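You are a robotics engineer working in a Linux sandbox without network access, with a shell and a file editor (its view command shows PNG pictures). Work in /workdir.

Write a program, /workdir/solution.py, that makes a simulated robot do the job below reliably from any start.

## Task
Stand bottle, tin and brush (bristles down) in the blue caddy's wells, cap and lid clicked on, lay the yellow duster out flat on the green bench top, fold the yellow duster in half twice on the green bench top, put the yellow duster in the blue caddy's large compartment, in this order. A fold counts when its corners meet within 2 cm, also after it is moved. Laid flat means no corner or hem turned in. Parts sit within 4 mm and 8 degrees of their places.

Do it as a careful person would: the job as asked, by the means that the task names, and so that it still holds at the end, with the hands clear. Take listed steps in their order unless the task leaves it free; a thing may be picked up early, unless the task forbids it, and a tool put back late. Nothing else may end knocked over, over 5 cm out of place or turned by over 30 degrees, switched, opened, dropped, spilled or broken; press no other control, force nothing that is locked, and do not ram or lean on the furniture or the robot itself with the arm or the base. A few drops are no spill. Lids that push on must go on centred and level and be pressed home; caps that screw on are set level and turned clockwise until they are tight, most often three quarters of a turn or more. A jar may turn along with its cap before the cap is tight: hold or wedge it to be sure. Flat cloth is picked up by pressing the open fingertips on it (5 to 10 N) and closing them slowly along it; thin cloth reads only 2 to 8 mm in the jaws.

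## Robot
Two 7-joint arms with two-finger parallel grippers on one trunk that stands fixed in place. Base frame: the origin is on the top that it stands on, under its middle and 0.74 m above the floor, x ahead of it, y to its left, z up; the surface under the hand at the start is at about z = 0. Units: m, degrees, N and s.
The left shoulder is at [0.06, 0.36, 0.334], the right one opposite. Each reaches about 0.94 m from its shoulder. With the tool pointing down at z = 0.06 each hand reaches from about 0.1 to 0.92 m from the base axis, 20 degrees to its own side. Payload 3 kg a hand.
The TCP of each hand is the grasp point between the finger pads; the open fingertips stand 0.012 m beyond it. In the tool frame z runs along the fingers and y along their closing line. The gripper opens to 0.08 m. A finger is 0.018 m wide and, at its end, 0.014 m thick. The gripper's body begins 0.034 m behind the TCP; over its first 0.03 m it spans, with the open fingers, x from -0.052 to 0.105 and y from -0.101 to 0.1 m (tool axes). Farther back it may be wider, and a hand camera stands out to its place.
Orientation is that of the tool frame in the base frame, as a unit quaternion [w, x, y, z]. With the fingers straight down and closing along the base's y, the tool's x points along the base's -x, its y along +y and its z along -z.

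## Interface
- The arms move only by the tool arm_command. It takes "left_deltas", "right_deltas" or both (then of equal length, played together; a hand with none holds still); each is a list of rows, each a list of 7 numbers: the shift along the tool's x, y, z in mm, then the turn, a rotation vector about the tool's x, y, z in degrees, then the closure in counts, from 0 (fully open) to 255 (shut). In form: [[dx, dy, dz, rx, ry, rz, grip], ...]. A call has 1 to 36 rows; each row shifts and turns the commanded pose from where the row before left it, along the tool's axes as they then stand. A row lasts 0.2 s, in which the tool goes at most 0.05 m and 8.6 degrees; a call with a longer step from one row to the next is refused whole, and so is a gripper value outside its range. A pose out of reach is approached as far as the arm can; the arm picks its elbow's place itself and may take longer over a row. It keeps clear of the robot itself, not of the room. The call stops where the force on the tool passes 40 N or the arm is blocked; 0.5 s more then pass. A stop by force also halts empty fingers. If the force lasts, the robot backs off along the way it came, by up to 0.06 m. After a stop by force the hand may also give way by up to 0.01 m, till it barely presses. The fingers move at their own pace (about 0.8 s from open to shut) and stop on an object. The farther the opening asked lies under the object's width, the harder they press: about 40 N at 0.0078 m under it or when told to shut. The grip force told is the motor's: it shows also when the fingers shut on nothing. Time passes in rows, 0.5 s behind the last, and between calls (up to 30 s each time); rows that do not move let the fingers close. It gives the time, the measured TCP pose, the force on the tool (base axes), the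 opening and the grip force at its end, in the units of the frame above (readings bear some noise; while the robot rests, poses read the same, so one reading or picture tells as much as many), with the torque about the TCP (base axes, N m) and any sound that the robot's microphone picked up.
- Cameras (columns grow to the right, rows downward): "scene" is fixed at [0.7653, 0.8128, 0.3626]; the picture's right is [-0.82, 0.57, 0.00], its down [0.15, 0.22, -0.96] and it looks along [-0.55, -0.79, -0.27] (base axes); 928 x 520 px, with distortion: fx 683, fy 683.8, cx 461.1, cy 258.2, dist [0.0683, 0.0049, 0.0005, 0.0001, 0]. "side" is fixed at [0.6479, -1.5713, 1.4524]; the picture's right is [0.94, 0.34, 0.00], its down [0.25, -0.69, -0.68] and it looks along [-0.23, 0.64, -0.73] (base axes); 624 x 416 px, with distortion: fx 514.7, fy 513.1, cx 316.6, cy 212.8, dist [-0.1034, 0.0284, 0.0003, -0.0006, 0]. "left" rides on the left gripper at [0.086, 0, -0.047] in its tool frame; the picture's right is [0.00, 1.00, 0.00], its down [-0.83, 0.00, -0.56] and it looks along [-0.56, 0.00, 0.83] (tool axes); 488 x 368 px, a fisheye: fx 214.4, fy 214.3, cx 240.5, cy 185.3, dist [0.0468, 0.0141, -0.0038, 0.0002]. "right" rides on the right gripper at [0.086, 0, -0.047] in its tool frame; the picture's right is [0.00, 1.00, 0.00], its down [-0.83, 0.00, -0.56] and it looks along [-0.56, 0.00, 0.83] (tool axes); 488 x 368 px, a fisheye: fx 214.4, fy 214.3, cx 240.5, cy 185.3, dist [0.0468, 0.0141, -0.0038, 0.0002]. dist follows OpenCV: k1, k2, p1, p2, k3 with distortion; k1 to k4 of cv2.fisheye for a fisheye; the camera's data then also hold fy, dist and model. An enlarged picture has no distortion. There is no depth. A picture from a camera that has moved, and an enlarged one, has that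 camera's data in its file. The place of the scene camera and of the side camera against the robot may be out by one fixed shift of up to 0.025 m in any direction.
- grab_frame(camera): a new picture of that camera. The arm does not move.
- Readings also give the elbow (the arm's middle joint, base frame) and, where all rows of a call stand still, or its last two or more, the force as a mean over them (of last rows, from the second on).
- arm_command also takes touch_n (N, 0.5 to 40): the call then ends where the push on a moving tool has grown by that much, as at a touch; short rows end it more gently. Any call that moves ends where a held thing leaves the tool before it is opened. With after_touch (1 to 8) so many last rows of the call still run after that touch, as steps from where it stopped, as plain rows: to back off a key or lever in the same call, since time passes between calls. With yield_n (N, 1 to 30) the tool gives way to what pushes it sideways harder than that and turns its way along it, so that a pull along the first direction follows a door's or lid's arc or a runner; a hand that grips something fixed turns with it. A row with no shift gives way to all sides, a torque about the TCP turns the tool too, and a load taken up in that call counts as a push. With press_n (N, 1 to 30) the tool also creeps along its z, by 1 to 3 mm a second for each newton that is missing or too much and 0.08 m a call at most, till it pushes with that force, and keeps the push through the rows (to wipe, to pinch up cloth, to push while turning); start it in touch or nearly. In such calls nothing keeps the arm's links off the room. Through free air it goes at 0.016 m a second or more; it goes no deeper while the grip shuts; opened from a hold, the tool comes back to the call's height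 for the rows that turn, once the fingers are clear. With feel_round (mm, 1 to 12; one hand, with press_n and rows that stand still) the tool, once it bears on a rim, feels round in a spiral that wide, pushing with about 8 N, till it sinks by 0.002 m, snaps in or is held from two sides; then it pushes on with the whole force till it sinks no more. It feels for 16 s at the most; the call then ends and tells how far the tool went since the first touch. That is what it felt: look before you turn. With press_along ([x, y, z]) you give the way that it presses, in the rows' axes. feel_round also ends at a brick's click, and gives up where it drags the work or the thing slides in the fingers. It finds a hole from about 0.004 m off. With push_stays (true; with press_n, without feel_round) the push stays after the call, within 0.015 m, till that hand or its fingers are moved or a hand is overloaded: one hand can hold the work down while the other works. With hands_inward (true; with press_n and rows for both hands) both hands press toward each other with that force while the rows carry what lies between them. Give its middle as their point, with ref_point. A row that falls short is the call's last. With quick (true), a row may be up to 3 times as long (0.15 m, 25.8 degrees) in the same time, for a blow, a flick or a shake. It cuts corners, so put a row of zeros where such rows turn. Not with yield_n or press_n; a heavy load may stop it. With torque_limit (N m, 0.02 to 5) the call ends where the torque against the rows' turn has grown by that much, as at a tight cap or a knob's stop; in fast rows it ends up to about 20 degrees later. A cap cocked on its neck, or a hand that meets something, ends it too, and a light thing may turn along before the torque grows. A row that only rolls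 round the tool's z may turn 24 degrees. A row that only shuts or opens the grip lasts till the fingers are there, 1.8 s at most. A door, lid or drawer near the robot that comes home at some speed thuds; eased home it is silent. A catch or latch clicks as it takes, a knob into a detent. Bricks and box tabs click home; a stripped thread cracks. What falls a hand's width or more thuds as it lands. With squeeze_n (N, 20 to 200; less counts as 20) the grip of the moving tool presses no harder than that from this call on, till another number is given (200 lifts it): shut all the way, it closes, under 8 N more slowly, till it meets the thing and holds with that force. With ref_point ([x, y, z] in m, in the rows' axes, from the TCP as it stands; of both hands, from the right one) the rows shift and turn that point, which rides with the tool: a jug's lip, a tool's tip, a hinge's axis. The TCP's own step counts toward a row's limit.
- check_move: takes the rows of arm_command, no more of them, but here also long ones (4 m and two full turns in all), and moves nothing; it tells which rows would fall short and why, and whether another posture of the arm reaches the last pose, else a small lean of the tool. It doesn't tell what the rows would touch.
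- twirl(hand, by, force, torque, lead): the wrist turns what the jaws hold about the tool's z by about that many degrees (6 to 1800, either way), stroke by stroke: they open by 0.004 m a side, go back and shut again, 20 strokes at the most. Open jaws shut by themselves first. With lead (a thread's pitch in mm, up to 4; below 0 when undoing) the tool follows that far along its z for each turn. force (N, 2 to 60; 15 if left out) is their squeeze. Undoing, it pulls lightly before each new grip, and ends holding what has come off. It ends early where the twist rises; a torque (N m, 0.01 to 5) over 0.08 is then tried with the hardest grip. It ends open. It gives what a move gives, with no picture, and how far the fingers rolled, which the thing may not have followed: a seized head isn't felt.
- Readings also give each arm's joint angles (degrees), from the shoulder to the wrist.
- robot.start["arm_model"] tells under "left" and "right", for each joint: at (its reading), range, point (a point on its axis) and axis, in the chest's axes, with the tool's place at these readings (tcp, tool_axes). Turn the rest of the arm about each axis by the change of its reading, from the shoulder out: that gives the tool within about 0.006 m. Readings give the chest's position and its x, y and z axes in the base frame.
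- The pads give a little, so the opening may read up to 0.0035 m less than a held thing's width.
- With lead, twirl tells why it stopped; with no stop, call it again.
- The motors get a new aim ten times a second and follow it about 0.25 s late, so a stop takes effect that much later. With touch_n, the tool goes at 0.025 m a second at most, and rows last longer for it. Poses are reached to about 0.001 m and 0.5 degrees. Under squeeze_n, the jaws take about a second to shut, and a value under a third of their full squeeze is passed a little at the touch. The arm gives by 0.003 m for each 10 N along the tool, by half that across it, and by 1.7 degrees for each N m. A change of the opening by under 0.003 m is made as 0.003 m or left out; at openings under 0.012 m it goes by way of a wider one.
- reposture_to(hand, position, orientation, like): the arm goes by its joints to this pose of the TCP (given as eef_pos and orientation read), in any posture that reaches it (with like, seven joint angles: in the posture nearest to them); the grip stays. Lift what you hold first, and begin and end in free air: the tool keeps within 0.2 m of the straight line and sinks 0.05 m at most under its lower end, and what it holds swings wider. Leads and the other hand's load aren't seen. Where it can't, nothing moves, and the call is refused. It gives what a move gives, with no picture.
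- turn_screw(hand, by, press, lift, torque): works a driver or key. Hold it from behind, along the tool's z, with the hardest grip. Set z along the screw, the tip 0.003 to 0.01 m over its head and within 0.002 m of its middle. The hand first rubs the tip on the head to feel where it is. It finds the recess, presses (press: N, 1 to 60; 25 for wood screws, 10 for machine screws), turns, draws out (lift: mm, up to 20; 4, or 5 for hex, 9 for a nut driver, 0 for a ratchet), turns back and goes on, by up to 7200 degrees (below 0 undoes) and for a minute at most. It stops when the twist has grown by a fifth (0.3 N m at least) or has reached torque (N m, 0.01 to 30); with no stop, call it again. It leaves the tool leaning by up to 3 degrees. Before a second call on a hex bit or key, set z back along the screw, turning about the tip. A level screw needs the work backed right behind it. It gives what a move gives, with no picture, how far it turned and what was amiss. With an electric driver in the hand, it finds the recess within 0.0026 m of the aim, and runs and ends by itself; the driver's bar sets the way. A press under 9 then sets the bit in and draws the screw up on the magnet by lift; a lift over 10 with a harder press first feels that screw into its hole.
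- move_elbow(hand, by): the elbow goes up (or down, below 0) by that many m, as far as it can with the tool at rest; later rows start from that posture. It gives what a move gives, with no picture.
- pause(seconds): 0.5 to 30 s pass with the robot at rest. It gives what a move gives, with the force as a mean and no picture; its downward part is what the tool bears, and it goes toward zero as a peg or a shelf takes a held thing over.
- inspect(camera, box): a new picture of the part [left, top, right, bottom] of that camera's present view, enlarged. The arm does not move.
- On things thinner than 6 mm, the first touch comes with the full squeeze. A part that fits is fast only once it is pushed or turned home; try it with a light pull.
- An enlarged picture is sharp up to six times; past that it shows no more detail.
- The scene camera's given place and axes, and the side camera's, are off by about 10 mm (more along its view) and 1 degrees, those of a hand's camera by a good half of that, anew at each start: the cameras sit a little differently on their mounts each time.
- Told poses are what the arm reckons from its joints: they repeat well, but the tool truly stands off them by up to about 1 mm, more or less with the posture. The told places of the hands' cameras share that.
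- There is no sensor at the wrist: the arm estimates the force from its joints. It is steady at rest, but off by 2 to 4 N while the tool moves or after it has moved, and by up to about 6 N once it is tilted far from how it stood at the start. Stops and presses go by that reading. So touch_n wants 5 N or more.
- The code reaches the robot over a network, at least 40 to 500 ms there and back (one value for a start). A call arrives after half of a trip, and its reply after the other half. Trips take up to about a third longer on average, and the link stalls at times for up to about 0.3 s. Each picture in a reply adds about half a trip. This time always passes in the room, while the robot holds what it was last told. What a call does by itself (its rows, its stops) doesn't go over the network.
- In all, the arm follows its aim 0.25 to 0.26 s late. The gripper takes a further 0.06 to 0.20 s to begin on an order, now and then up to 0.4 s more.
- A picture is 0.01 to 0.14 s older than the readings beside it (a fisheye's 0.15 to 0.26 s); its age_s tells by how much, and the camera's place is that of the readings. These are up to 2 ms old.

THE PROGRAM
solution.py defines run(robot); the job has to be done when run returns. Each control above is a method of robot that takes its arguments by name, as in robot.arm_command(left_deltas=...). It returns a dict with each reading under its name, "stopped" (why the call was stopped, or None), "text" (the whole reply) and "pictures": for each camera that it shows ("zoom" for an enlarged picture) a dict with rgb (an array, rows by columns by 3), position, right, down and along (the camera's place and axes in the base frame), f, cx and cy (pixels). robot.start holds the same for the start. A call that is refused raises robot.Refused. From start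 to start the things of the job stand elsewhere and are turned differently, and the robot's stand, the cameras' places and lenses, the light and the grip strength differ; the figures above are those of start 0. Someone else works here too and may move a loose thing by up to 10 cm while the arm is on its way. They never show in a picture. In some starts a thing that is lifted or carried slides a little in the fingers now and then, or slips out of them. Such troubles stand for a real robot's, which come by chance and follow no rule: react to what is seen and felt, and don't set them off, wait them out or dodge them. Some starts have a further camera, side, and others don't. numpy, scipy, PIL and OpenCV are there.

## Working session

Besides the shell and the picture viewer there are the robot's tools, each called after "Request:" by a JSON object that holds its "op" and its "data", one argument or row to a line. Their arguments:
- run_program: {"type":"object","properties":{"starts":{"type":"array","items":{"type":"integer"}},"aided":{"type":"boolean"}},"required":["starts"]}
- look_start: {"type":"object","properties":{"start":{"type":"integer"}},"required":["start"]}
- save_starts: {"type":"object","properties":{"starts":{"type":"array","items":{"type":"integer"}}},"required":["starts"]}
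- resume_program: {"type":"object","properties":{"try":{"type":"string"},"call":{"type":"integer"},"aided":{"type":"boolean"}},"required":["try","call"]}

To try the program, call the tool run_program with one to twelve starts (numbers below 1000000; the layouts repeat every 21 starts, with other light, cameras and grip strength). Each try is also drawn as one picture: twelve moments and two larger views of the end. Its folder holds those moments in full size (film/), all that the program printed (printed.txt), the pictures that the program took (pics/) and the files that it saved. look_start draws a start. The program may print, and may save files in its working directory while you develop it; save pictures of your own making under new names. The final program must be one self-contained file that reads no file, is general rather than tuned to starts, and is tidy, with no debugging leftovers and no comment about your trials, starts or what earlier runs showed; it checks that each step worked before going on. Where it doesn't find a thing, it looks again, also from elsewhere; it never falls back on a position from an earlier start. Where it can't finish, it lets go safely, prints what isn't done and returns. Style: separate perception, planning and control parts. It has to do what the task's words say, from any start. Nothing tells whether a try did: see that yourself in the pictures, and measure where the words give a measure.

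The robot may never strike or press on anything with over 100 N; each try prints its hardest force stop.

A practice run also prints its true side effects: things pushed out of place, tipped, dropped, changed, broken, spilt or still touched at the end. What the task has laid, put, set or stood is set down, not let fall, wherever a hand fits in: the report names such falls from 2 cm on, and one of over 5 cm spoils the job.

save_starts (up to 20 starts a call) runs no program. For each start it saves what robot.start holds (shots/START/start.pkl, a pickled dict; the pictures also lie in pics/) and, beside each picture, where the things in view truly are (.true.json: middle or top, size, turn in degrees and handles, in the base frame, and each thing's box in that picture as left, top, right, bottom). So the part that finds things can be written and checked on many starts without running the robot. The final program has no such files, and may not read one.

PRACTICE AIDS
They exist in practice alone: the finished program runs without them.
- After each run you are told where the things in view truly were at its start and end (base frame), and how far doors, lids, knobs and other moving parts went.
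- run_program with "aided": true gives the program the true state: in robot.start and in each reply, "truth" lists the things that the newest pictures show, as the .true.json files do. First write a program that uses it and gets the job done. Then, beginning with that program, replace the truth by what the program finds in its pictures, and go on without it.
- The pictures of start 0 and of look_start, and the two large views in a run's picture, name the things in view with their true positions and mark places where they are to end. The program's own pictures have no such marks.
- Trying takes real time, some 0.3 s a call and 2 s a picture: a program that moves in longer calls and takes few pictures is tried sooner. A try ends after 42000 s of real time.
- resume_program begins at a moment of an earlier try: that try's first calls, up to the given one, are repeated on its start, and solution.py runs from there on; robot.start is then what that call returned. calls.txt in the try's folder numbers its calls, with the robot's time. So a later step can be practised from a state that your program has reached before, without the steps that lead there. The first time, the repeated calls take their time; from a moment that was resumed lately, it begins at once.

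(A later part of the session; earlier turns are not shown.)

```bash
cd /workdir && cat src/b_see.py
```

```text
# ======================================================================================
# Perception
# ======================================================================================

class Picture:
    """A hand camera's picture and its place.  `mount` is the error of the told place:
    a shift and a rotation vector in the camera's own axes."""

    def __init__(self, data, mount, cast=(0.0, 0.0)):
        self.rgb = cv2.GaussianBlur(np.asarray(data['rgb'], np.float32), (0, 0), 0.9)
        self.told_origin = TO_BENCH @ data['position']
        self.told_axes = TO_BENCH @ np.column_stack([data['right'], data['down'], data['along']])
        self.focal = np.array([data['f'], data.get('fy', data['f'])])
        self.centre = np.array([data['cx'], data['cy']])
        self.bend = np.array([*data['dist'][::-1], 1.0]) if data.get('model') == 'fisheye' else None
        self.cast = np.array(cast)
        self.remount(mount)

    def remount(self, mount):
        self.origin = self.told_origin + self.told_axes @ mount[:3]
        self.axes = self.told_axes @ Rotation.from_rotvec(mount[3:]).as_matrix()

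    def project(self, points):
        local = (points - self.origin) @ self.axes
        flat, depth = local[..., :2], local[..., 2:]
        if self.bend is None:
            return self.centre + self.focal * flat / np.maximum(depth, 1e-4)
        angle = np.arctan2(length(flat)[..., None], depth)
        return self.centre + self.focal * unit(flat) * angle * np.polyval(self.bend, angle ** 2)

    def rays(self, pixels):
        flat = (pixels - self.centre) / self.focal
        if self.bend is None:
            return unit(np.column_stack([flat, np.ones(len(flat))])) @ self.axes.T
        angles = np.linspace(0, 1.5, 300)
        angle = np.interp(length(flat), angles * np.polyval(self.bend, angles ** 2), angles)
        return np.column_stack([unit(flat) * np.sin(angle)[:, None], np.cos(angle)]) @ self.axes.T

    def spot(self, pixels, z):
        """Where the rays of pixels meet a level plane."""
        rays = self.rays(pixels)
        return self.origin + rays * (z - self.origin[2]) / np.minimum(rays[:, 2:], -0.05)

    def pixel(self, point):
        """The size of a pixel at a point."""
        return length(point - self.origin) / self.focal[0]

    def shows(self, pixels):
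        return ((pixels > 2) & (pixels < np.array(self.rgb.shape[1::-1]) - 3)).all(axis=-1)

    def sample(self, pixels):
        pixels = np.clip(pixels, -9999, 9999).astype(np.float32)
        return cv2.remap(self.rgb, pixels[..., 0], pixels[..., 1], cv2.INTER_LINEAR)

    def top_view(self, area, z, cell):
        """The picture laid on a level plane: rows run along v, columns along u."""
        u, v = np.meshgrid(np.arange(area[0], area[1], cell), np.arange(area[2], area[3], cell))
        return self.sample(self.project(np.dstack([u, v, np.full_like(u, z)])))

    def mask(self, colour, rgb=None):
        rgb = self.rgb if rgb is None else rgb
        red, blue = np.moveaxis(tint(rgb) - self.cast, -1, 0)
        mask = COLOURS[colour](red, blue)
        if colour == 'cream':                # glare bleaches it
            mask |= (rgb[..., :2].min(axis=-1) > 240) & (rgb[..., 2] < rgb[..., 1] - 9)
        return mask.astype(np.uint8)


def tint(rgb):
    """Log of red and of blue over green, which shade hardly changes."""
    logs = np.log(rgb + 6.0)
    return logs[..., [0, 2]] - logs[..., [1]]


# Tints relative to that of the green bench top, which takes the camera's colour cast out.
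COLOURS = {
    'green': lambda red, blue: (np.abs(red) < 0.15) & (np.abs(blue) < 0.12),
    'blue': lambda red, blue: (blue > 0.28) & (red < 0.2),
    'teal': lambda red, blue: (blue - red > 0.13) & (blue > 0.07) & (blue < 0.31) & (blue - red > 1.6 * blue - 0.15),
    'red': lambda red, blue: (red > 0.55) & (blue > 0.0),
    'wood': lambda red, blue: (red > 0.38) & (red < 0.8) & (blue > -0.38) & (blue < -0.05),
    'cream': lambda red, blue: (red > 0.26) & (red < 0.43) & (blue > -0.09) & (blue < 0.055),
    'yellow': lambda red, blue: (red > 0.28) & (red < 0.75) & (blue < -0.22),
}


def bench_tint(picture):
    """The commonest greenish tint on the bench top."""
    tints = tint(picture.top_view(BENCH, 0.0, 0.005)).reshape(-1, 2)
    return np.median(tints[(tints[:, 0] < -0.1) & (tints[:, 1] < 0.0)], axis=0)


def blobs(mask, smallest):
    mask = cv2.morphologyEx(mask, cv2.MORPH_OPEN, np.ones((3, 3), np.uint8))
    contours, _ = cv2.findContours(mask, cv2.RETR_EXTERNAL, cv2.CHAIN_APPROX_NONE)
    contours = sorted(contours, key=cv2.contourArea, reverse=True)
    return [c[:, 0].astype(float) for c in contours if cv2.contourArea(c) >= smallest]


def solve(residuals, start, tolerance, rounds=3):
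    """Gauss-Newton least squares that discounts residuals beyond the tolerance."""
    values = np.array(start, float)
    for _ in range(rounds):
        now = residuals(values)
        slopes = np.column_stack([residuals(values + step) - now for step in 1e-5 * np.eye(len(values))]) / 1e-5
        weights = 1 / np.sqrt(1 + (now / tolerance) ** 2)
        values -= np.linalg.lstsq(slopes * weights[:, None], now * weights, rcond=1e-6)[0]
    return values


# ---- the caddy, which also serves to calibrate the camera's mount

def caddy_edges():
    """Points on the caddy's edges, their level outward normals, and whether they are on a well."""
    def box(half, count):
        ends = corners(*half, 0.0)
        share = np.linspace(0.12, 0.88, count)[:, None]
        sides = [(a, b) for a, b in zip(ends, np.roll(ends, -1, axis=0))]
        return (np.vstack([a + share * (b - a) for a, b in sides]),
                np.repeat([unit(a + b) for a, b in sides], count, axis=0))

    def circle(radius):
        return ring(radius, 0.0, 48), ring(1.0, 0.0, 48)

    rims = [(box(CADDY_HALF, 24), (0, 0, 0.0228), 1, False)]
    for name, outer, inner, z in (('bottle', circle(0.0240), circle(0.0175), 0.0261),
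                                  ('tin', circle(0.0299), circle(0.0246), 0.0179)):
        rims += [(outer, (*PARTS[name].well, z), 1, True), (inner, (*PARTS[name].well, z), -1, True)]
    rims.append((box((0.0356, 0.0116), 8), (*PARTS['brush'].well, 0.0183), -1, True))
    return (np.vstack([points + middle for (points, _), middle, _, _ in rims]),
            np.vstack([side * normals for (_, normals), _, side, _ in rims]),
            np.concatenate([np.full(len(points), well) for (points, _), _, _, well in rims]))


CADDY_POINTS, CADDY_NORMALS, CADDY_ON_WELL = caddy_edges()


def find_caddy(picture):
    """The caddy's rough place, from its blue outline and the dark wells at one end."""
    cell = 0.002
    for outline in blobs(picture.mask('blue', picture.top_view(BENCH, CADDY_RIM, cell)), 0.03 / cell ** 2):
        middle, size, angle = cv2.minAreaRect((outline * cell + BENCH[::2]).astype(np.float32))
        if np.abs(np.sort(size) / 2 - CADDY_HALF).max() < 0.018:
            yaw = angle if size[0] < size[1] else angle + 90
            places = [Place(*middle, 0.0, wrap(yaw + flip)) for flip in (0, 180)]
            return min(places, key=lambda place: picture.mask('blue', picture.sample(
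                picture.project(place.carry(CADDY_POINTS[CADDY_ON_WELL]))[None])).sum())
    return None


def match_caddy(picture, place, reach):
    """Looks for each caddy edge within reach of where it should be.  Returns the function
    that gives, for any place of the caddy, how far the edges that were found lie from it."""
    points, normals = place.carry(CADDY_POINTS), CADDY_NORMALS @ place.axes.T
    pixels = picture.project(points)
    along = unit(picture.project(points + 1e-4 * np.cross(normals, UP)) - pixels)
    across = along @ [[0, -1], [1, 0]]
    scale = ((picture.project(points + 1e-4 * normals) - pixels) * across).sum(axis=1) / 1e-4
    across, scale = across * np.sign(scale)[:, None], np.abs(scale)

    facing = (unit(picture.origin - points) * normals).sum(axis=1)
    to_green, to_blue, to_dark = (0, 0.7, -0.7), (-0.4, 0, 0.9), (-0.58, -0.58, -0.58)
    change = np.where(CADDY_ON_WELL[:, None], np.where(facing[:, None] < 0, to_blue, to_dark), to_green)
    share = np.linspace(-1, 1, 61)
    lines = pixels[:, None] + across[:, None] * (np.maximum(reach * scale, 2.5)[:, None] * share)[..., None]
    rise = sum(picture.sample(lines + (side * along + 0.7 * across)[:, None])
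               - picture.sample(lines + (side * along - 0.7 * across)[:, None]) for side in (-1.5, 0, 1.5)) / 3
    strength = (rise * change[:, None]).sum(axis=2)
    best = np.argmax(strength * np.exp(-0.5 * share ** 2), axis=1)
    rows = np.arange(len(best))
    found = ((strength[rows, best] > 2.5) & (np.abs(share[best]) < 0.95) & picture.shows(lines).all(axis=1)
             & ((facing < -0.1) | ((facing > 0.1) & CADDY_ON_WELL)))
    if reach > 0.004:
        found &= ~CADDY_ON_WELL
    edges, across = lines[rows, best][found], across[found]
    metres = picture.pixel(points[found])
    return lambda at: ((picture.project(at.carry(CADDY_POINTS[found])) - edges) * across).sum(axis=1) * metres


def calibrate(pictures, caddy):
    """Fits the camera's mount and the caddy's place to pictures from several sides."""
    values = np.array([0, 0, 0, 0, 0, 0, caddy.u, caddy.v, caddy.yaw])

    def apply(fit):
        for picture in pictures:
            picture.remount(fit[:6])
        return Place(fit[6], fit[7], 0.0, fit[8])

    for reach in (0.02, 0.01, 0.005, 0.002, 0.0015, 0.001):
        matches = [match_caddy(picture, apply(values), reach) for picture in pictures]

        def residuals(fit):
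            place = apply(fit)
            return np.concatenate([match(place) for match in matches] + [0.02 * fit[:3], 0.02 * fit[3:6]])
        values = solve(residuals, values, 0.3 * reach)
    return values[:6], apply(values), np.median(np.abs(residuals(values)))


def track_caddy(picture, caddy):
    """The caddy's place as this picture shows it, or None if it isn't about where it was."""
    best, most = None, 50
    for reaches in ((0.003, 0.002, 0.001), (0.015, 0.007, 0.003, 0.002, 0.001)):
        values = np.array(caddy[:4])
        for reach in reaches:
            match = match_caddy(picture, Place(*values), reach)
            values = solve(lambda fit: np.r_[match(Place(*fit)), 10 * fit[2], 0.0005 * (fit[3] - caddy.yaw)],
                           values, 0.15 * reach)
        place = Place(values[0], values[1], 0.0, values[3])
        misses = np.abs(match(place))
        hits = (misses < max(0.0003, 0.5 * picture.pixel(place.point))).sum()
        if hits > max(most, 0.55 * len(misses)):
            best, most = place, hits
    return best


# ---- the parts

Sighting = namedtuple('Sighting', 'place misfit')
DIRECTIONS = heading(np.arange(0, 360, 5))


def patch_misfit(picture, outline, name):
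    """Returns the function that gives, for any place of a part, how far each point of a blob's outline
    lies outside the part's coloured patch, and by how much the patch is wider than the blob."""
    rays = picture.rays(outline[::len(outline) // 60 + 1])
    sight = unit(rays.mean(axis=0))
    side = unit(np.cross(sight, picture.axes[:, 0]))
    frame = np.column_stack([side, np.cross(sight, side), sight])

    def spread(vectors):
        local = vectors @ frame
        return (local[:, :2] / local[:, 2:]) @ DIRECTIONS

    seen = spread(rays) + 1 / picture.focal[0]

    def misfit(place):
        patch = place.carry(PARTS[name].patch) - picture.origin
        extents, distance = spread(patch), length(patch.mean(axis=0))
        outside = (seen - extents.max(axis=0)).max(axis=1)
        wider = np.ptp(extents, axis=0) - np.ptp(seen, axis=0)
        if name == 'bottle':
            for end, outward in zip(np.split(np.arange(len(patch)), 2), (-1, 1)):
                if outward * patch[end[0]] @ place.axes[:, 2] < 0:
                    outside = np.maximum(outside, -(seen - extents[end].max(axis=0)).max(axis=1))
            facing = ((PARTS[name].patch * [1, 1, 0]) @ place.axes.T * patch).sum(axis=1) < 0
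            wider = np.ptp(extents[facing if facing.any() else slice(None)], axis=0) - np.ptp(seen, axis=0)
            wider -= np.clip(wider, 0, 0.004 / distance)
        return outside * distance, wider * distance

    return misfit


def fit_part(picture, outline, name, posture):
    """Fits a part, resting as `posture` says, to a blob: its place on the bench and its turn."""
    middle = posture.carry(PARTS[name].patch).mean(axis=0)
    if name == 'bottle':
        axis = posture.axes[:, 2]
        middle -= 0.012 * unit(np.cross(axis, np.cross(picture.rays(outline).mean(axis=0), axis)))
    spot = picture.spot(outline, middle[2]).mean(axis=0)
    place = posture._replace(u=posture.u + spot[0] - middle[0], v=posture.v + spot[1] - middle[1])
    free = ('u', 'v') if name != 'brush' and posture.upright else ('u', 'v', 'yaw')
    misfit = patch_misfit(picture, outline, name)
    values = [getattr(place, key) for key in free]
    for tolerance in (0.004, 0.0005):
        values = solve(lambda fit: misfit(place._replace(**dict(zip(free, fit))))[0], values, tolerance)
    place = place._replace(**dict(zip(free, values)))
    outside, wider = misfit(place)
    return Sighting(place, np.abs(outside).mean() + np.abs(wider).mean() / 4)


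def floor_under(picture, name, place, caddy):
    """The height of what a part rests on: the caddy's floor, the bare bench, or else the board."""
    if in_caddy(place.point, caddy):
        return CADDY_FLOOR
    hull = place.carry(PARTS[name].hull)
    foot = hull[hull[:, 2] < hull[:, 2].min() + 0.012]
    around = (foot + 0.006 * unit((foot - foot.mean(axis=0)) * [1, 1, 0])) * [1, 1, 0]
    outline = cv2.convexHull(picture.project(hull).astype(np.float32))
    pixels = [pixel for pixel in picture.project(around) if cv2.pointPolygonTest(outline, tuple(pixel), False) < 0]
    green = picture.mask('green', picture.sample(np.array([pixels]))).mean() if pixels else 1.0
    return 0.0 if green > 0.4 or in_caddy(place.point, caddy, 0.1) else BOARD_TOP


def right_way_round(picture, name, place):
    """Of the two ways for a part to lie with its coloured patch in one place, that in which it hides the bench."""
    part = PARTS[name]
    body = part.hull + 0.15 * (part.hull.mean(axis=0) - part.hull)
    u, v, _ = 2 * place.carry(part.patch).mean(axis=0) - place.point
    return min(place, place._replace(u=u, v=v, yaw=place.yaw + 180),
               key=lambda at: picture.mask('green', picture.sample(picture.project(at.carry(body))[None])).sum())


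def explain_blob(picture, outline, name, caddy):
    """The likeliest way for a part to show as this blob: standing, in or on its well, or lying."""
    part, turns = PARTS[name], (0, 60, 120)

    def rest(posture):
        place = fit_part(picture, outline, name, posture).place
        floor = floor_under(picture, name, place, caddy)
        return fit_part(picture, outline, name, place._replace(z=posture.z + floor))

    fits = [rest(Place(0, 0, 0, yaw)) for yaw in (turns if name == 'brush' else turns[:1])]
    if length(fits[0].place.point - seat_of(name, caddy).point) < 0.15:
        fits += [fit_part(picture, outline, name, Place(0, 0, z, caddy.yaw)) for z in (part.seat, part.mouth)]
    best = min(fits, key=lambda fit: fit.misfit)
    if name != 'lid' and best.misfit > 0.0003 + 0.5 * picture.pixel(best.place.point):
        on_side = dict(roll=90) if name == 'brush' else dict(tilt=90)
        lying = min((rest(Place(0, 0, part.width / 2, yaw, **on_side)) for yaw in turns), key=lambda fit: fit.misfit)
        if 1.5 * lying.misfit < best.misfit:
            return Sighting(right_way_round(picture, name, lying.place), lying.misfit)
    return best


def patches(picture, colour):
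    """The outlines and the rough places of the blobs of a colour that are about the size of a part."""
    for outline in blobs(picture.mask(colour), 12):
        spot = picture.spot(outline, 0.03).mean(axis=0)
        size = 2 * cv2.minEnclosingCircle(outline.astype(np.float32))[1] * picture.pixel(spot)
        if on_bench(spot) and 0.012 < size < 0.13:
            yield outline, spot


def see_parts(picture, names, caddy):
    """The places of those of the named parts that a picture shows."""
    seen = []
    for colour in {PARTS[name].colour for name in names}:
        rivals = [name for name in PARTS if PARTS[name].colour == colour]
        for outline, spot in patches(picture, colour):
            if picture.shows(outline).all() and np.ptp(outline, axis=0).max() * picture.pixel(spot) > 0.016:
                fits = {name: explain_blob(picture, outline, name, caddy) for name in rivals}
                name = min(fits, key=lambda name: fits[name].misfit)
                if name in names and fits[name].misfit < 0.0012 + 0.6 * picture.pixel(spot):
                    seen.append((fits[name].misfit, name, fits[name].place))
    return {name: place for _, name, place in sorted(seen, reverse=True)}


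# ---- the duster

Tip = namedtuple('Tip', 'point legs angle')             # legs: the outline's directions away from it
Quad = namedtuple('Quad', 'corners sides dent')         # dent: how far the outline strays from the sides


def duster_outline(picture, z):
    """The outline of the largest yellow blob on the bench, taken to lie at a height:
    anticlockwise, with a point to each millimetre."""
    for outline in blobs(picture.mask('yellow'), 150):
        points = picture.spot(outline, z)[::-1, :2]
        if on_bench(points.mean(axis=0)):
            points = (points + np.roll(points, 1, axis=0) + np.roll(points, -1, axis=0)) / 3
            points = points if cv2.contourArea(points.astype(np.float32), True) > 0 else points[::-1]
            way = np.cumsum(length(points - np.roll(points, 1, axis=0)))
            return np.column_stack([np.interp(np.arange(0, way[-1], 0.001), way, x, period=way[-1]) for x in points.T])
    return None


def middle_of(outline):
    moments = cv2.moments((1000 * outline).astype(np.float32))
    return np.array([moments['m10'], moments['m01']]) / moments['m00'] / 1000


def find_tips(outline):
    """The outline's sharp outward corners."""
    def ahead(steps):
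        return np.roll(outline, -steps, axis=0)

    legs = np.stack([unit(ahead(23) - ahead(6)), unit(ahead(-23) - ahead(-6))], axis=1)
    chords = unit(ahead(10) - outline), unit(ahead(-10) - outline)
    sharpness = np.where((left_of(chords[0]) * chords[1]).sum(axis=1) > 0, (chords[0] * chords[1]).sum(axis=1), -1)
    peaks = sharpness >= np.max([np.roll(sharpness, steps) for steps in range(-15, 16)], axis=0)
    angles = np.degrees(np.arccos(np.clip((legs[:, 0] * legs[:, 1]).sum(axis=1), -1, 1)))
    return [Tip(outline[i], legs[i], angles[i]) for i in np.flatnonzero(peaks & (sharpness > -0.65) & (angles < 112))]


def fit_quad(outline):
    """The outline's four outermost corners, anticlockwise from that toward -u and -v."""
    box = cv2.boxPoints(cv2.minAreaRect((1000 * outline).astype(np.float32)))
    along, across = unit(box[1] - box[0]), unit(box[2] - box[1])
    diagonals = np.array([-along - across, along - across, along + across, across - along])
    ends = outline[np.argmax(outline @ diagonals.T, axis=0)]
    ends = np.roll(ends, -np.argmin(ends.sum(axis=1)), axis=0)
    frame = (1000 * ends).astype(np.float32)
    dent = max(abs(cv2.pointPolygonTest(frame, tuple(1000 * point), True)) for point in outline[::3]) / 1000
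    return Quad(ends, length(np.roll(ends, -1, axis=0) - ends), dent)


def side_toward(quad, way):
    """The ends, anticlockwise, of the side that faces a bearing."""
    first = np.argmax(unit(np.roll(quad.corners, -1, axis=0) - quad.corners) @ left_of(heading(way)))
    return quad.corners[first], quad.corners[(first + 1) % 4]


def crossing(outline, point, inward):
    """Where a line through a point enters the outline, and where it leaves it."""
    aside = np.abs((outline - point) @ left_of(inward))
    depths = (outline - point)[aside < aside.min() + 0.01] @ inward
    return point + depths.min() * inward, point + depths.max() * inward


def duster_is_gone(picture, outline):
    """Whether bare bench now shows where the duster's border lay."""
    border = outline + 0.008 * left_of(unit(np.roll(outline, -5, axis=0) - np.roll(outline, 5, axis=0)))
    pixels = picture.project(np.column_stack([border, np.zeros(len(border))]))
    colours = picture.sample(pixels[picture.shows(pixels)][None]) if picture.shows(pixels).any() else None
    return colours is not None and picture.mask('green', colours).sum() > 0.4 * picture.mask('yellow', colours).sum()


def cloth_lies_at(picture, point, radius):
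    """Whether the duster covers much of a spot on the bench."""
    spot = np.vstack([ring(share * radius, 0.002, 16) for share in (0.3, 0.7, 1.0)]) + np.append(point, 0)
    return picture.mask('yellow', picture.sample(picture.project(spot)[None])).mean() > 0.3
```

```bash
cd /workdir && cat src/c_plan.py
```

```text
# ======================================================================================
# Planning
# ======================================================================================

def underside(x, y, z, step=0.006):
    """Points that fill a level rectangle."""
    xs, ys = (np.linspace(*span, int((span[1] - span[0]) / step) + 2) for span in (x, y))
    return np.array([(a, b, z) for a in xs for b in ys])


HAND_BODY = np.vstack([underside((-0.026, 0.026), (-0.101, 0.101), -0.036),
                       underside((-0.033, 0.033), (-0.101, 0.101), -0.075, 0.02),
                       underside((-0.052, -0.026), (-0.02, 0.02), -0.034),
                       underside((-0.052, -0.05), (-0.02, 0.02), -0.07),
                       underside((0.072, 0.105), (-0.014, 0.014), -0.036),
                       underside((-0.05, 0.05), (-0.05, 0.05), -0.13, 0.025)])
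FINGER = np.vstack([underside((-0.009, 0.009), (0.0, 0.014), 0.012), underside((-0.011, 0.011), (0.014, 0.026), -0.02)])


def hand_points(pose):
    finger = FINGER + [0, pose.gap / 2, 0]
    return pose.point + np.vstack([HAND_BODY, finger, finger * [1, -1, 1]]) @ pose.axes.T


class Relief:
    """A height map of the things on the bench, each grown sideways by a margin."""
    CELL = 0.002
    CORNER = np.array([BENCH[0] - 0.2, BENCH[2] - 0.2])

    def __init__(self, solids, margin):
        self.heights = np.zeros((600, 800), np.float32)
        levels = [(z, points[points[:, 2] > z - 0.002]) for points in solids for z in np.unique(points[:, 2].round(3))]
        for z, points in sorted(levels, key=lambda level: level[0]):
            outline = cv2.convexHull(self.cells(points).astype(np.int32))
            cv2.fillConvexPoly(self.heights, outline, float(z))
            cv2.polylines(self.heights, [outline], True, float(z), int(2 * margin / self.CELL) + 1)

    def cells(self, points):
        return np.clip(np.round((points[:, :2] - self.CORNER) / self.CELL).astype(int), 0, (799, 599))

    def room(self, points):
        """By how much points could sink before one of them meets something."""
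        column, row = self.cells(points).T
        return (points[:, 2] - self.heights[row, column]).min()


class Scene:
    """What was last seen on the bench."""

    def __init__(self, shoulders):
        self.shoulders, self.shoulder = shoulders, shoulders['right']
        self.columns = [(point[:2], 0.07) for point in shoulders.values()] + [(np.zeros(2), 0.05)]
        self.caddy, self.duster, self.parts = None, None, {}

    def relief(self, margin, without=None):
        solids = [place.carry(PARTS[name].hull) for name, place in self.parts.items() if name != without]
        solids += [self.caddy.carry(corners(*CADDY_HALF, CADDY_RIM))]
        solids += [] if self.duster is None else [self.duster]
        return Relief(solids, margin)

    def camera_is_clear(self, pose):
        """Whether the hand's camera keeps off the arms' bases and the post between them."""
        camera = (pose.point + pose.axes @ (0.09, 0, -0.05))[:2]
        return all(length(camera - middle) > radius + 0.02 for middle, radius in self.columns)

    def crowding(self, point, hand):
        """By how much a hand is too near to the robot's own parts, or to the bench's edge."""
        gaps = [length(hand[::4, :2] - middle).min() - radius - 0.015 for middle, radius in self.columns]
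        gaps += [length((point - self.shoulder)[:2]) - 0.31, 0.0 if on_bench(point, 0.05) else -0.05]
        return -sum(min(gap, 0.0) for gap in gaps)

    def easy_yaw(self, point):
        """The middle of the right hand's range of yaw at a point."""
        return wrap(bearing(point - self.shoulder), 60) + 45


Hold = namedtuple('Hold', 'shift axes')     # a held part's frame in the hand's
PLAY = 0.016                                # by how much the jaws open wider than a part
RIGHTING = 45                               # the hand's pitch when it takes a part to stand it up


def hold_of(pose, place):
    return Hold((place.point - pose.point) @ pose.axes, pose.axes.T @ place.axes)


def held_points(name, hold, pose):
    return pose.point + (hold.shift + PARTS[name].hull @ hold.axes.T) @ pose.axes.T


def tip_drop(pitch):
    """How far the fingertips reach below the grasp point."""
    return 0.012 * np.cos(np.radians(pitch)) + 0.009 * abs(np.sin(np.radians(pitch)))


def grasp_of(name, place, yaw, pitch):
    """The pose, with about that yaw, that takes a part.  One that lies is taken near its top, across its axis."""
    part = PARTS[name]
    if place.upright:
        yaw = wrap(place.yaw, yaw, 180) if name == 'brush' else yaw
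        return Pose(place.u, place.v, place.z + part.grip, yaw, pitch, 0, part.width + PLAY)
    u, v, z = place.carry([0, 0, min(part.grip + 0.006, part.height - 0.005)])
    width = np.ptp(part.hull[:, 0])
    return Pose(u, v, max(z, z - part.width / 2 + tip_drop(pitch)) + 0.002,
                wrap(bearing(place.axes[:, 2]), yaw, 360 if pitch == RIGHTING else 180), pitch, 0, width + PLAY)


def grasps(name, scene):
    """Poses that take a part without touching its neighbours, the easiest first.  Where a part
    lies on the bare bench, the hand leans over its top, so that it can stand it up."""
    place, relief = scene.parts[name], scene.relief(0.003, name)
    easy = scene.easy_yaw(place.point)
    round_part = place.upright and name != 'brush'
    turns = (0, -25, 25, -55, 55, -85, 85, -115, -150) if round_part else (0, 90, -90)
    options = [(easy + turn_by, pitch) for turn_by in turns for pitch in (-15, -21, 0, 15)]
    if not place.upright and place.z < PARTS[name].width / 2 + 0.001:
        options.insert(0, (easy, RIGHTING))
    for pose in dict.fromkeys(grasp_of(name, place, yaw, pitch) for yaw, pitch in options):
        if relief.room(hand_points(pose)) > 0.0 and scene.camera_is_clear(pose):
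            yield pose


def settings(name, scene, grasp, target):
    """Poses that set a part, taken at `grasp`, down at a target; those with the least turning first.
    A lying part is stood up as far as the hand can lean, or else laid where it can be stood up next."""
    place, easy = scene.parts[name], scene.easy_yaw(target.point)
    hold = hold_of(grasp, place)

    def setting(yaw, pitch):
        pose = Pose(0.0, 0.0, 0.0, yaw, pitch, 0.0, grasp.gap - 0.004)
        return pose.shifted(*(target.point - pose.axes @ hold.shift)[:2], target.z - held_points(name, hold, pose)[:, 2].min())

    yaws, pitch = [grasp.yaw] + [wrap(target.yaw + yaw, easy) for yaw in range(0, 360, 15)], grasp.pitch
    if pitch == RIGHTING:
        pitch = next(pitch for pitch in range(RIGHTING - 90, 0) if hand_points(setting(0, pitch))[:len(HAND_BODY), 2].min() > 0.005)
    elif not place.upright:
        yaws = [easy + 45, easy - 135]
    elif name == 'brush':
        yaws = [wrap(grasp.yaw - place.yaw + target.yaw + flip, easy) for flip in (0, 180)]
    relief = scene.relief(0.006, name)
    return sorted((setting(yaw, pitch) for yaw in yaws if abs(yaw - easy) < 140),
                  key=lambda pose: abs(pose.yaw - grasp.yaw)
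                  - 1e5 * min(0.0, relief.room(hand_points(pose)[:len(HAND_BODY)]) - 0.009))


def carry_route(name, scene, hold, start, end):
    """The route that carries a part lowest over the bench while the arm keeps well off the robot."""
    relief = scene.relief(0.012, name)
    relief.heights[relief.heights > 0] += 0.01
    side = np.cross(UP, unit((end.point - start.point) * [1, 1, 0]))
    share = np.linspace(0, 1, int(length(end.point - start.point) / 0.03) + 4)
    swerves = np.linspace(-0.18, 0.18, 25)
    bends = 6 * (swerves[:, None] - swerves) ** 2 + (np.abs(swerves[:, None] - swerves) > 0.035)
    totals, stations, choices = np.where(np.abs(swerves) < 1e-6, 0.0, 1e3), [], []
    for done in share:
        yaw, pitch = (np.interp(done, (0.2, 0.95), ends) for ends in ((start.yaw, end.yaw), (start.pitch, end.pitch)))
        pose = Pose(0.0, 0.0, 0.0, yaw, pitch, 0.0, 0.0)
        hand = hand_points(pose.but(gap=end.gap - 0.012))
        load = np.vstack([hand, held_points(name, hold, pose)])
        points = (start.point + done * (end.point - start.point) + np.outer(swerves, side)) * [1, 1, 0]
        needs = np.array([0.014 - relief.room(load + point) for point in points])
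        costs = needs + [4 * scene.crowding(point, hand + point) for point in points]
        stations.append([pose.but(u=u, v=v, z=z) for (u, v, _), z in zip(points, needs)])
        choices.append((totals + bends).argmin(axis=1))
        totals = costs + ((totals + bends).min(axis=1) if done else totals)
    lane, route = len(swerves) // 2, []
    for station, choice in zip(stations[::-1], choices[::-1]):
        route.insert(0, station[lane])
        lane = choice[lane]
    needs = np.array([pose.z for pose in route])
    needs[[0, -1]] = np.maximum(needs[[0, -1]], (start.z, end.z))
    apart = np.abs(np.arange(len(needs))[:, None] - np.arange(len(needs)))
    heights = (needs - 0.015 * np.maximum(apart - 1, 0)).max(axis=1)
    return [pose.but(z=z) for pose, z in zip(route, heights)] + [end.but(gap=0.0)]


def thumb_on(name, seat, setting):
    """The pose that rests the shut fingertips on the middle of a seated part."""
    pose = setting.but(gap=0.0)
    tip = pose.axes @ (-0.009 * np.sign(pose.pitch), 0, 0.012)
    return pose.shifted(*seat.carry([0, 0, PARTS[name].height]) - tip - pose.point)


def free_spots(scene, near, name):
    """Bare spots of the bench with room for the hand all round, the nearest first."""
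    relief = scene.relief(0.004, name)
    spots = [np.array([u, v, 0.0]) for u in np.arange(0.1, 0.8, 0.03) for v in np.arange(-0.05, 0.38, 0.03)]
    free = [spot for spot in spots if length((spot - scene.shoulder)[:2]) > 0.33
            and relief.room(spot + lathe((0.02, 0.001), (0.06, 0.001), (0.09, 0.03), (0.125, 0.03))) > 0]
    return sorted(free, key=lambda spot: length(spot - near))


# ---- the duster

# A way to lay held cloth down.  end: where the hands' middle ends;  way: the bearing that they lead it along
# profile: from the hang on, how far short of the end they are, and how high;  lean: how far the fingers point back
Lay = namedtuple('Lay', 'end way profile lean')

WHOLE = ((0.29, 0.33), (0.28, 0.285), (0.235, 0.225), (0.10, 0.08), (0.037, 0.025), (0.0, 0.0165))
HALVED = ((0.245, 0.17), (0.235, 0.156), (0.165, 0.137), (0.115, 0.124), (0.08, 0.104), (0.045, 0.07), (0.02, 0.035), (0.0, 0.027))
Lays = namedtuple('Lays', 'spot spreads fold')
TOWARD_LEFT = heading(135)

# Openings of the jaws that hold so many layers of the duster lightly.
FOUR_LAYERS, EIGHT_LAYERS = 0.0035, 0.009
# The second fold: how much of the strip's end the jaws gather, and the arc (share of the way, height) that they take.
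GATHER = 0.036
ARC = ((0.02, 0.03), (0.11, 0.06), (0.29, 0.095), (0.5, 0.112), (0.72, 0.095), (0.9, 0.055), (1.0, 0.025))
# Stowing: how far short of its end the hand is, how high, and how far its fingers point ahead.  Pointing ahead
# keeps the bend at the jaws as it was in the pinch, so that the top layer is not drawn out.
OVER_WALL = ((0.30, 0.05, 20), (0.235, 0.075, 30), (0.135, 0.08, 30), (0.06, 0.065, 25), (0.0, 0.04, 5), (0.0, 0.034, -5))


def plan_lays(caddy):
    """Where the duster is laid at each step: on clear bench beside the caddy, in both hands' reach."""
    spot = np.array([np.clip(caddy.carry(corners(*CADDY_HALF, 0))[:, 0].min() - 0.19, 0.24, 0.32), 0.26])
    crease = np.array([spot[0], np.clip(caddy.carry([*COMPARTMENT, 0])[1] + 0.05, 0.32, 0.385)])
    return Lays(spot, (Lay(spot + (0, 0.135), 90, WHOLE, 0), Lay(spot - (0, 0.135), -90, WHOLE, 0)),
                Lay(crease, 90, HALVED, 25))


def wrist_bend(pose, shoulder):
    """About how far the wrist is bent at a pose on the bench.  A straight wrist misreads forces."""
    away, lean = (pose.point - shoulder)[:2], np.degrees(pose.axes[:2, 2])
    return np.hypot(max(112 * (length(away) - 0.35) - 1.4 * lean @ unit(away), 0), lean @ left_of(unit(away)))


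def hands_are_clear(poses):
    return len(poses) < 2 or cKDTree(hand_points(poses['left'])).query(hand_points(poses['right']))[0].min() > 0.010


def share_out(scene, *poses, hands=('right', 'left')):
    """Gives each pose to the hand on its side, leaning so that the wrists are bent and the hands
    keep apart, with the fingertips just off the cloth.  None if the hands would meet."""
    leans = []
    for hand, pose in zip(hands, sorted(poses, key=lambda pose: pose.point[:2] @ TOWARD_LEFT)):
        yaw = wrap(pose.yaw, 135 if hand == 'right' else -45)
        options = [pose.but(z=pose.z + tip_drop(pitch), yaw=yaw, pitch=pitch) for pitch in (0, 5, -5, 10, -10, 15, -15)]
        leans.append([(abs(option.pitch - 1) + 4 * max(0, 15 - wrist_bend(option, scene.shoulders[hand])), option)
                      for option in options])
    choices = sorted(product(*leans), key=lambda choice: sum(cost for cost, _ in choice))
    return next(filter(hands_are_clear, (dict(zip(hands, [pose for _, pose in choice])) for choice in choices)), None)


def pinch_at(point, facing, gap, z=0.004):
    """A pinch whose jaws close across the direction that the back of the hand faces."""
    return Pose(point[0], point[1], z, bearing(facing), 0.0, 0.0, gap)


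def tip_pinch(tip, toward, straight):
    """A narrow tip is taken across its width; a corner by the hem that leads toward the other hand,
    and a little way along it where that hem runs straight from hand to hand."""
    if tip.angle < 60:
        inward = unit(tip.legs.sum(axis=0))
        return pinch_at(tip.point + 0.015 * inward, inward, 0.06)
    hem, other = sorted(tip.legs, key=lambda leg: -leg @ toward)
    hem, inset = (unit(toward), 0.04) if straight else (hem, 0.013)
    inward = left_of(hem) * np.sign(left_of(hem) @ other)
    return pinch_at(tip.point + inset * hem + 0.012 * inward, hem, 0.05)


def spreading_grips(scene, outline, led):
    """Pinches to hang the duster from, each with the spacing for the hang: first the two ends of a
    straight hem, then two tips that stick out of the heap, and last any one part that sticks out.
    What trailed when the duster was last led along the bench is likelier to be a hem than a crease."""
    middle, options = middle_of(outline), []
    if in_caddy(np.append(middle, 0), scene.caddy):
        yield share_out(scene, pinch_at(middle, heading(scene.caddy.yaw + 90), 0.05, 0.012)), 0.0
    for a, b in combinations(find_tips(outline), 2):
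        span, lead = b.point - a.point, 150 * ((a.point + b.point) / 2 - middle) @ led
        in_line = min((a.legs @ unit(span)).max(), -(b.legs @ unit(span)).min()) > 0.95
        flaw = abs(a.angle - 90) + abs(b.angle - 90)
        if in_line and flaw < 30 and 0.85 < length(span) / DUSTER_SIDE < 1.05:
            options.append((flaw + lead + 0.4 * abs(wrap(bearing(span), 0, 180)), a, b, None))
        elif 0.1 < length(span) < 1.05 * DUSTER_SIDE:
            cost = sum(500 - 1000 * length(tip.point - middle) + 2 * max(0, tip.angle - 92) for tip in (a, b))
            options.append((cost + lead, a, b, 0.25))
    for _, a, b, spacing in sorted(options, key=lambda option: option[0]):
        grips = share_out(scene, *(tip_pinch(tip, other.point - tip.point, spacing is None) for tip, other in ((a, b), (b, a))))
        if grips:
            yield grips, spacing
    for point in (outline[np.argmax(length(outline - middle))], outline[np.argmax(outline[:, 0])]):
        inward = unit(middle - point)
        yield share_out(scene, pinch_at(point + 0.02 * inward, inward, 0.06)), 0.0


def is_spread(quad):
    """Whether the duster lies open, though a hem may stand up or a corner be turned in."""
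    return quad.sides.min() > 0.84 * DUSTER_SIDE and quad.dent < 0.02


def is_flat(quad):
    return quad.sides.min() > 0.953 * DUSTER_SIDE and quad.dent < 0.008


def lies_handy(quad, spot):
    """Whether the duster lies near a spot and about square to the bench."""
    return length(quad.corners.mean(axis=0) - spot) < 0.08 and abs(bearing(quad.corners[1] - quad.corners[0])) < 15


def is_folded(quad, times):
    """Whether the outline is that of the duster folded in half so many times, with no layer sticking out."""
    shares = np.array([1.0 if times == 1 else 0.5, 0.5] * 2)
    excess = quad.sides - shares * DUSTER_SIDE
    return quad.dent < 0.015 and excess.min() > -0.02 and (excess < (0.014, 0.007) * 2).all()


def in_compartment(outline, caddy):
    inside = (outline - caddy.point[:2]) @ caddy.axes[:2, :2] - COMPARTMENT
    return (np.abs(inside).max(axis=0) < COMPARTMENT_HALF).all()


def skew(quad):
    """By how much the first diagonal is longer than the second."""
    return length(quad.corners[2] - quad.corners[0]) - length(quad.corners[3] - quad.corners[1])


def corner_strokes(scene, quad, strokes):
    """For each hand, where its shut fingertips rest on one of the given corners, and that corner's stroke."""
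    plan = {}
    for corner, stroke in strokes.items():
        outward = unit(quad.corners[corner] - quad.corners[corner - 2])
        hand, point = 'left' if outward[0] < 0 else 'right', quad.corners[corner] - 0.035 * outward
        away, pitch = point - scene.shoulders[hand][:2], 5 if hand == 'left' else 15
        plan[hand] = Pose(*point, 0.004 + tip_drop(pitch), bearing(away), pitch, 0, 0.0), stroke
    return plan


def smoothing_strokes(scene, quad, led):
    """Strokes that draw the duster away from the hem that it was led by, so that this hem unrolls."""
    room = BENCH[3] + 0.005 - quad.corners[:, 1].max() if led[1] < 0 else np.inf
    stroke = -led * min(0.018 + DUSTER_SIDE - quad.sides.min(), 0.06, max(room, 0.01))
    return corner_strokes(scene, quad, {corner: stroke for corner in np.argsort(quad.corners @ led)[:2]})


def squaring_strokes(scene, quad):
    """Strokes that stretch the shorter diagonal."""
    stretch = 0.001 + 0.45 * abs(skew(quad))
    return corner_strokes(scene, quad, {corner: stretch * unit(quad.corners[corner] - quad.corners[corner - 2])
                                        for corner in ((1, 3) if skew(quad) > 0 else (0, 2))})


def crease_grips(scene, quad, way):
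    """Pinches at the middles of two opposite hems, which hang the duster folded in half.  The half that
    is laid underneath takes the longer way round the fold, so they are shifted toward the other half."""
    a, b = (np.mean(side_toward(quad, way + side), axis=0) - 0.003 * heading(way) for side in (-90, 90))
    along = unit(b - a)
    return share_out(scene, pinch_at(a + 0.021 * along, along, 0.04), pinch_at(b - 0.021 * along, -along, 0.04))


def edge_pinch(edge, inward, facing, depth, z):
    """A pinch with one finger on the cloth and the other, tilted down to the bench, just beside its edge."""
    gap = depth + 0.006
    pinch = pinch_at(edge + (depth - gap / 2) * inward, facing, gap, z)
    return pinch.but(roll=-2.7 * np.sign(left_of(facing) @ inward))


def strip_end(outline, ends, outward):
    """The two points of the once folded duster's end that lie just inside its hems and its crease,
    given about where the corners of that end are."""
    points = []
    for corner, side, inset in zip(ends, (-1, 1), (0.020, 0.014)):
        near = outline[length(outline - corner) < max(0.04, 0.025 + length(outline - corner).min())]
        across = side * unit(ends[1] - ends[0])
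        line = corner + (((near - corner) @ across).max() - inset) * across
        points.append(crossing(near, line, outward)[1])
    return np.array(points)


def end_grips(scene, outline, ends, along):
    """Pinches that gather both layers at the end of the once folded duster."""
    hems, crease = strip_end(outline, ends, -along)
    return share_out(scene, edge_pinch(hems, along, -left_of(along), GATHER, 0.006),
                     edge_pinch(crease, along, left_of(along), GATHER, 0.006))


def folding_paths(held, far_end):
    """The hands' arcs that bring the gathered end down on the far one.  It is led a little past,
    since the upper half falls back when the folded duster is drawn along."""
    across = unit(far_end[1] - far_end[0])
    span = (held['left'].point - held['right'].point)[:2]
    first = far_end[0] - (GATHER - 0.007) * left_of(across)
    goals, swing = {'right': first, 'left': first + length(span) * across}, bearing(across) - bearing(span)
    return {hand: [pose.shifted(*share * (goals[hand] - pose.point[:2])).but(
                z=z, yaw=pose.yaw + share * swing, roll=(1 - share) * pose.roll) for share, z in ARC]
            for hand, pose in held.items()}


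def ironing_path(pose, along):
    """From where a hand set the gathered end down: it opens to give the pleat room, then strokes and presses it flat."""
    opening = [pose.shifted(*gap / 2 * along).but(gap=gap) for gap in (0.015, 0.03, 0.045)]
    behind, on_end = (pose.shifted(*way * along).but(gap=0.0, z=tip_drop(pose.pitch)) for way in (-0.015, GATHER - 0.012))
    return [*opening, opening[-1].but(z=0.06), behind.but(z=0.06), behind.but(z=0.06), behind.shifted(dz=0.012),
            on_end.shifted(dz=0.011), *[on_end.shifted(dz=0.0025)] * 10, on_end.but(z=0.06)]


def bundle_grip(scene, outline, quad):
    """A pinch that gathers the twice folded duster's last crease, far from the loose corners, and the way that it sweeps."""
    hems, closed = side_toward(quad, 0)
    inward = left_of(unit(closed - hems))
    edge, _ = crossing(outline, closed - 0.034 * unit(closed - hems), inward)
    return share_out(scene, edge_pinch(edge, inward, closed - hems, 0.032, 0.009)), inward


def stowing_path(held, caddy):
    """Draws the folded duster over the caddy's wall, keeping its loose corners on the ground as long as may be."""
    way, end = heading(caddy.yaw), caddy.carry([COMPARTMENT[0] + 0.060, COMPARTMENT[1] + 0.032, 0])[:2]
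    to_go, yaw = (end - held.point[:2]) @ way, np.clip(held.yaw, caddy.yaw + 84, caddy.yaw + 92)
    return [held.shifted(*0.004 * way).but(z=0.03)] + [
        Pose(*(end - short * way), z, yaw, 5, roll, held.gap) for short, z, roll in OVER_WALL if short < max(to_go - 0.01, 0.14)]


def laying_paths(scene, held, spacing, lay):
    """The hands' paths up to the hang, and from there down to where the cloth lies."""
    across = wrap(lay.way + 90, 135, 180)
    points = np.array([held[hand].point[:2] for hand in held])
    span = held['left'].point - held['right'].point if len(held) == 2 else np.zeros(2)
    before = np.array([*points.mean(axis=0), wrap(bearing(span), 135), length(span[:2])])
    after = np.array([*(lay.end - lay.profile[0][0] * heading(lay.way)), across,
                      before[3] + 0.003 if spacing is None else spacing])
    up, down = {}, {}
    for hand, pose in held.items():
        side, yaw = (0.5, across - 180) if hand == 'left' else (-0.5, across)
        pitch, roll = pose.pitch, lay.lean * np.sin(np.radians(lay.way - yaw))
        if lay.profile is WHOLE:
            last = pinch_at(lay.end + side * after[3] * heading(across), heading(yaw), 0.0)
            pitch = share_out(scene, last, hands=[hand])[hand].pitch
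        up[hand] = [pose.but(z=0.06)]
        for done in (0.25, 0.5, 0.75, 1.0):
            u, v, angle, apart = before + done * (after - before)
            up[hand].append(Pose(*(np.array([u, v]) + side * apart * heading(angle)),
                                 np.interp(done, (0, 0.5), (0.06, lay.profile[0][1])), pose.yaw + done * (yaw - pose.yaw),
                                 *[np.interp(done, (0.25, 1), ends) for ends in ((pose.pitch, pitch), (0, roll))], 0.0))
        down[hand] = [up[hand][-1].shifted(*(lay.profile[0][0] - short) * heading(lay.way)).but(z=z)
                      for short, z in lay.profile[1:]]
    return up, down
```

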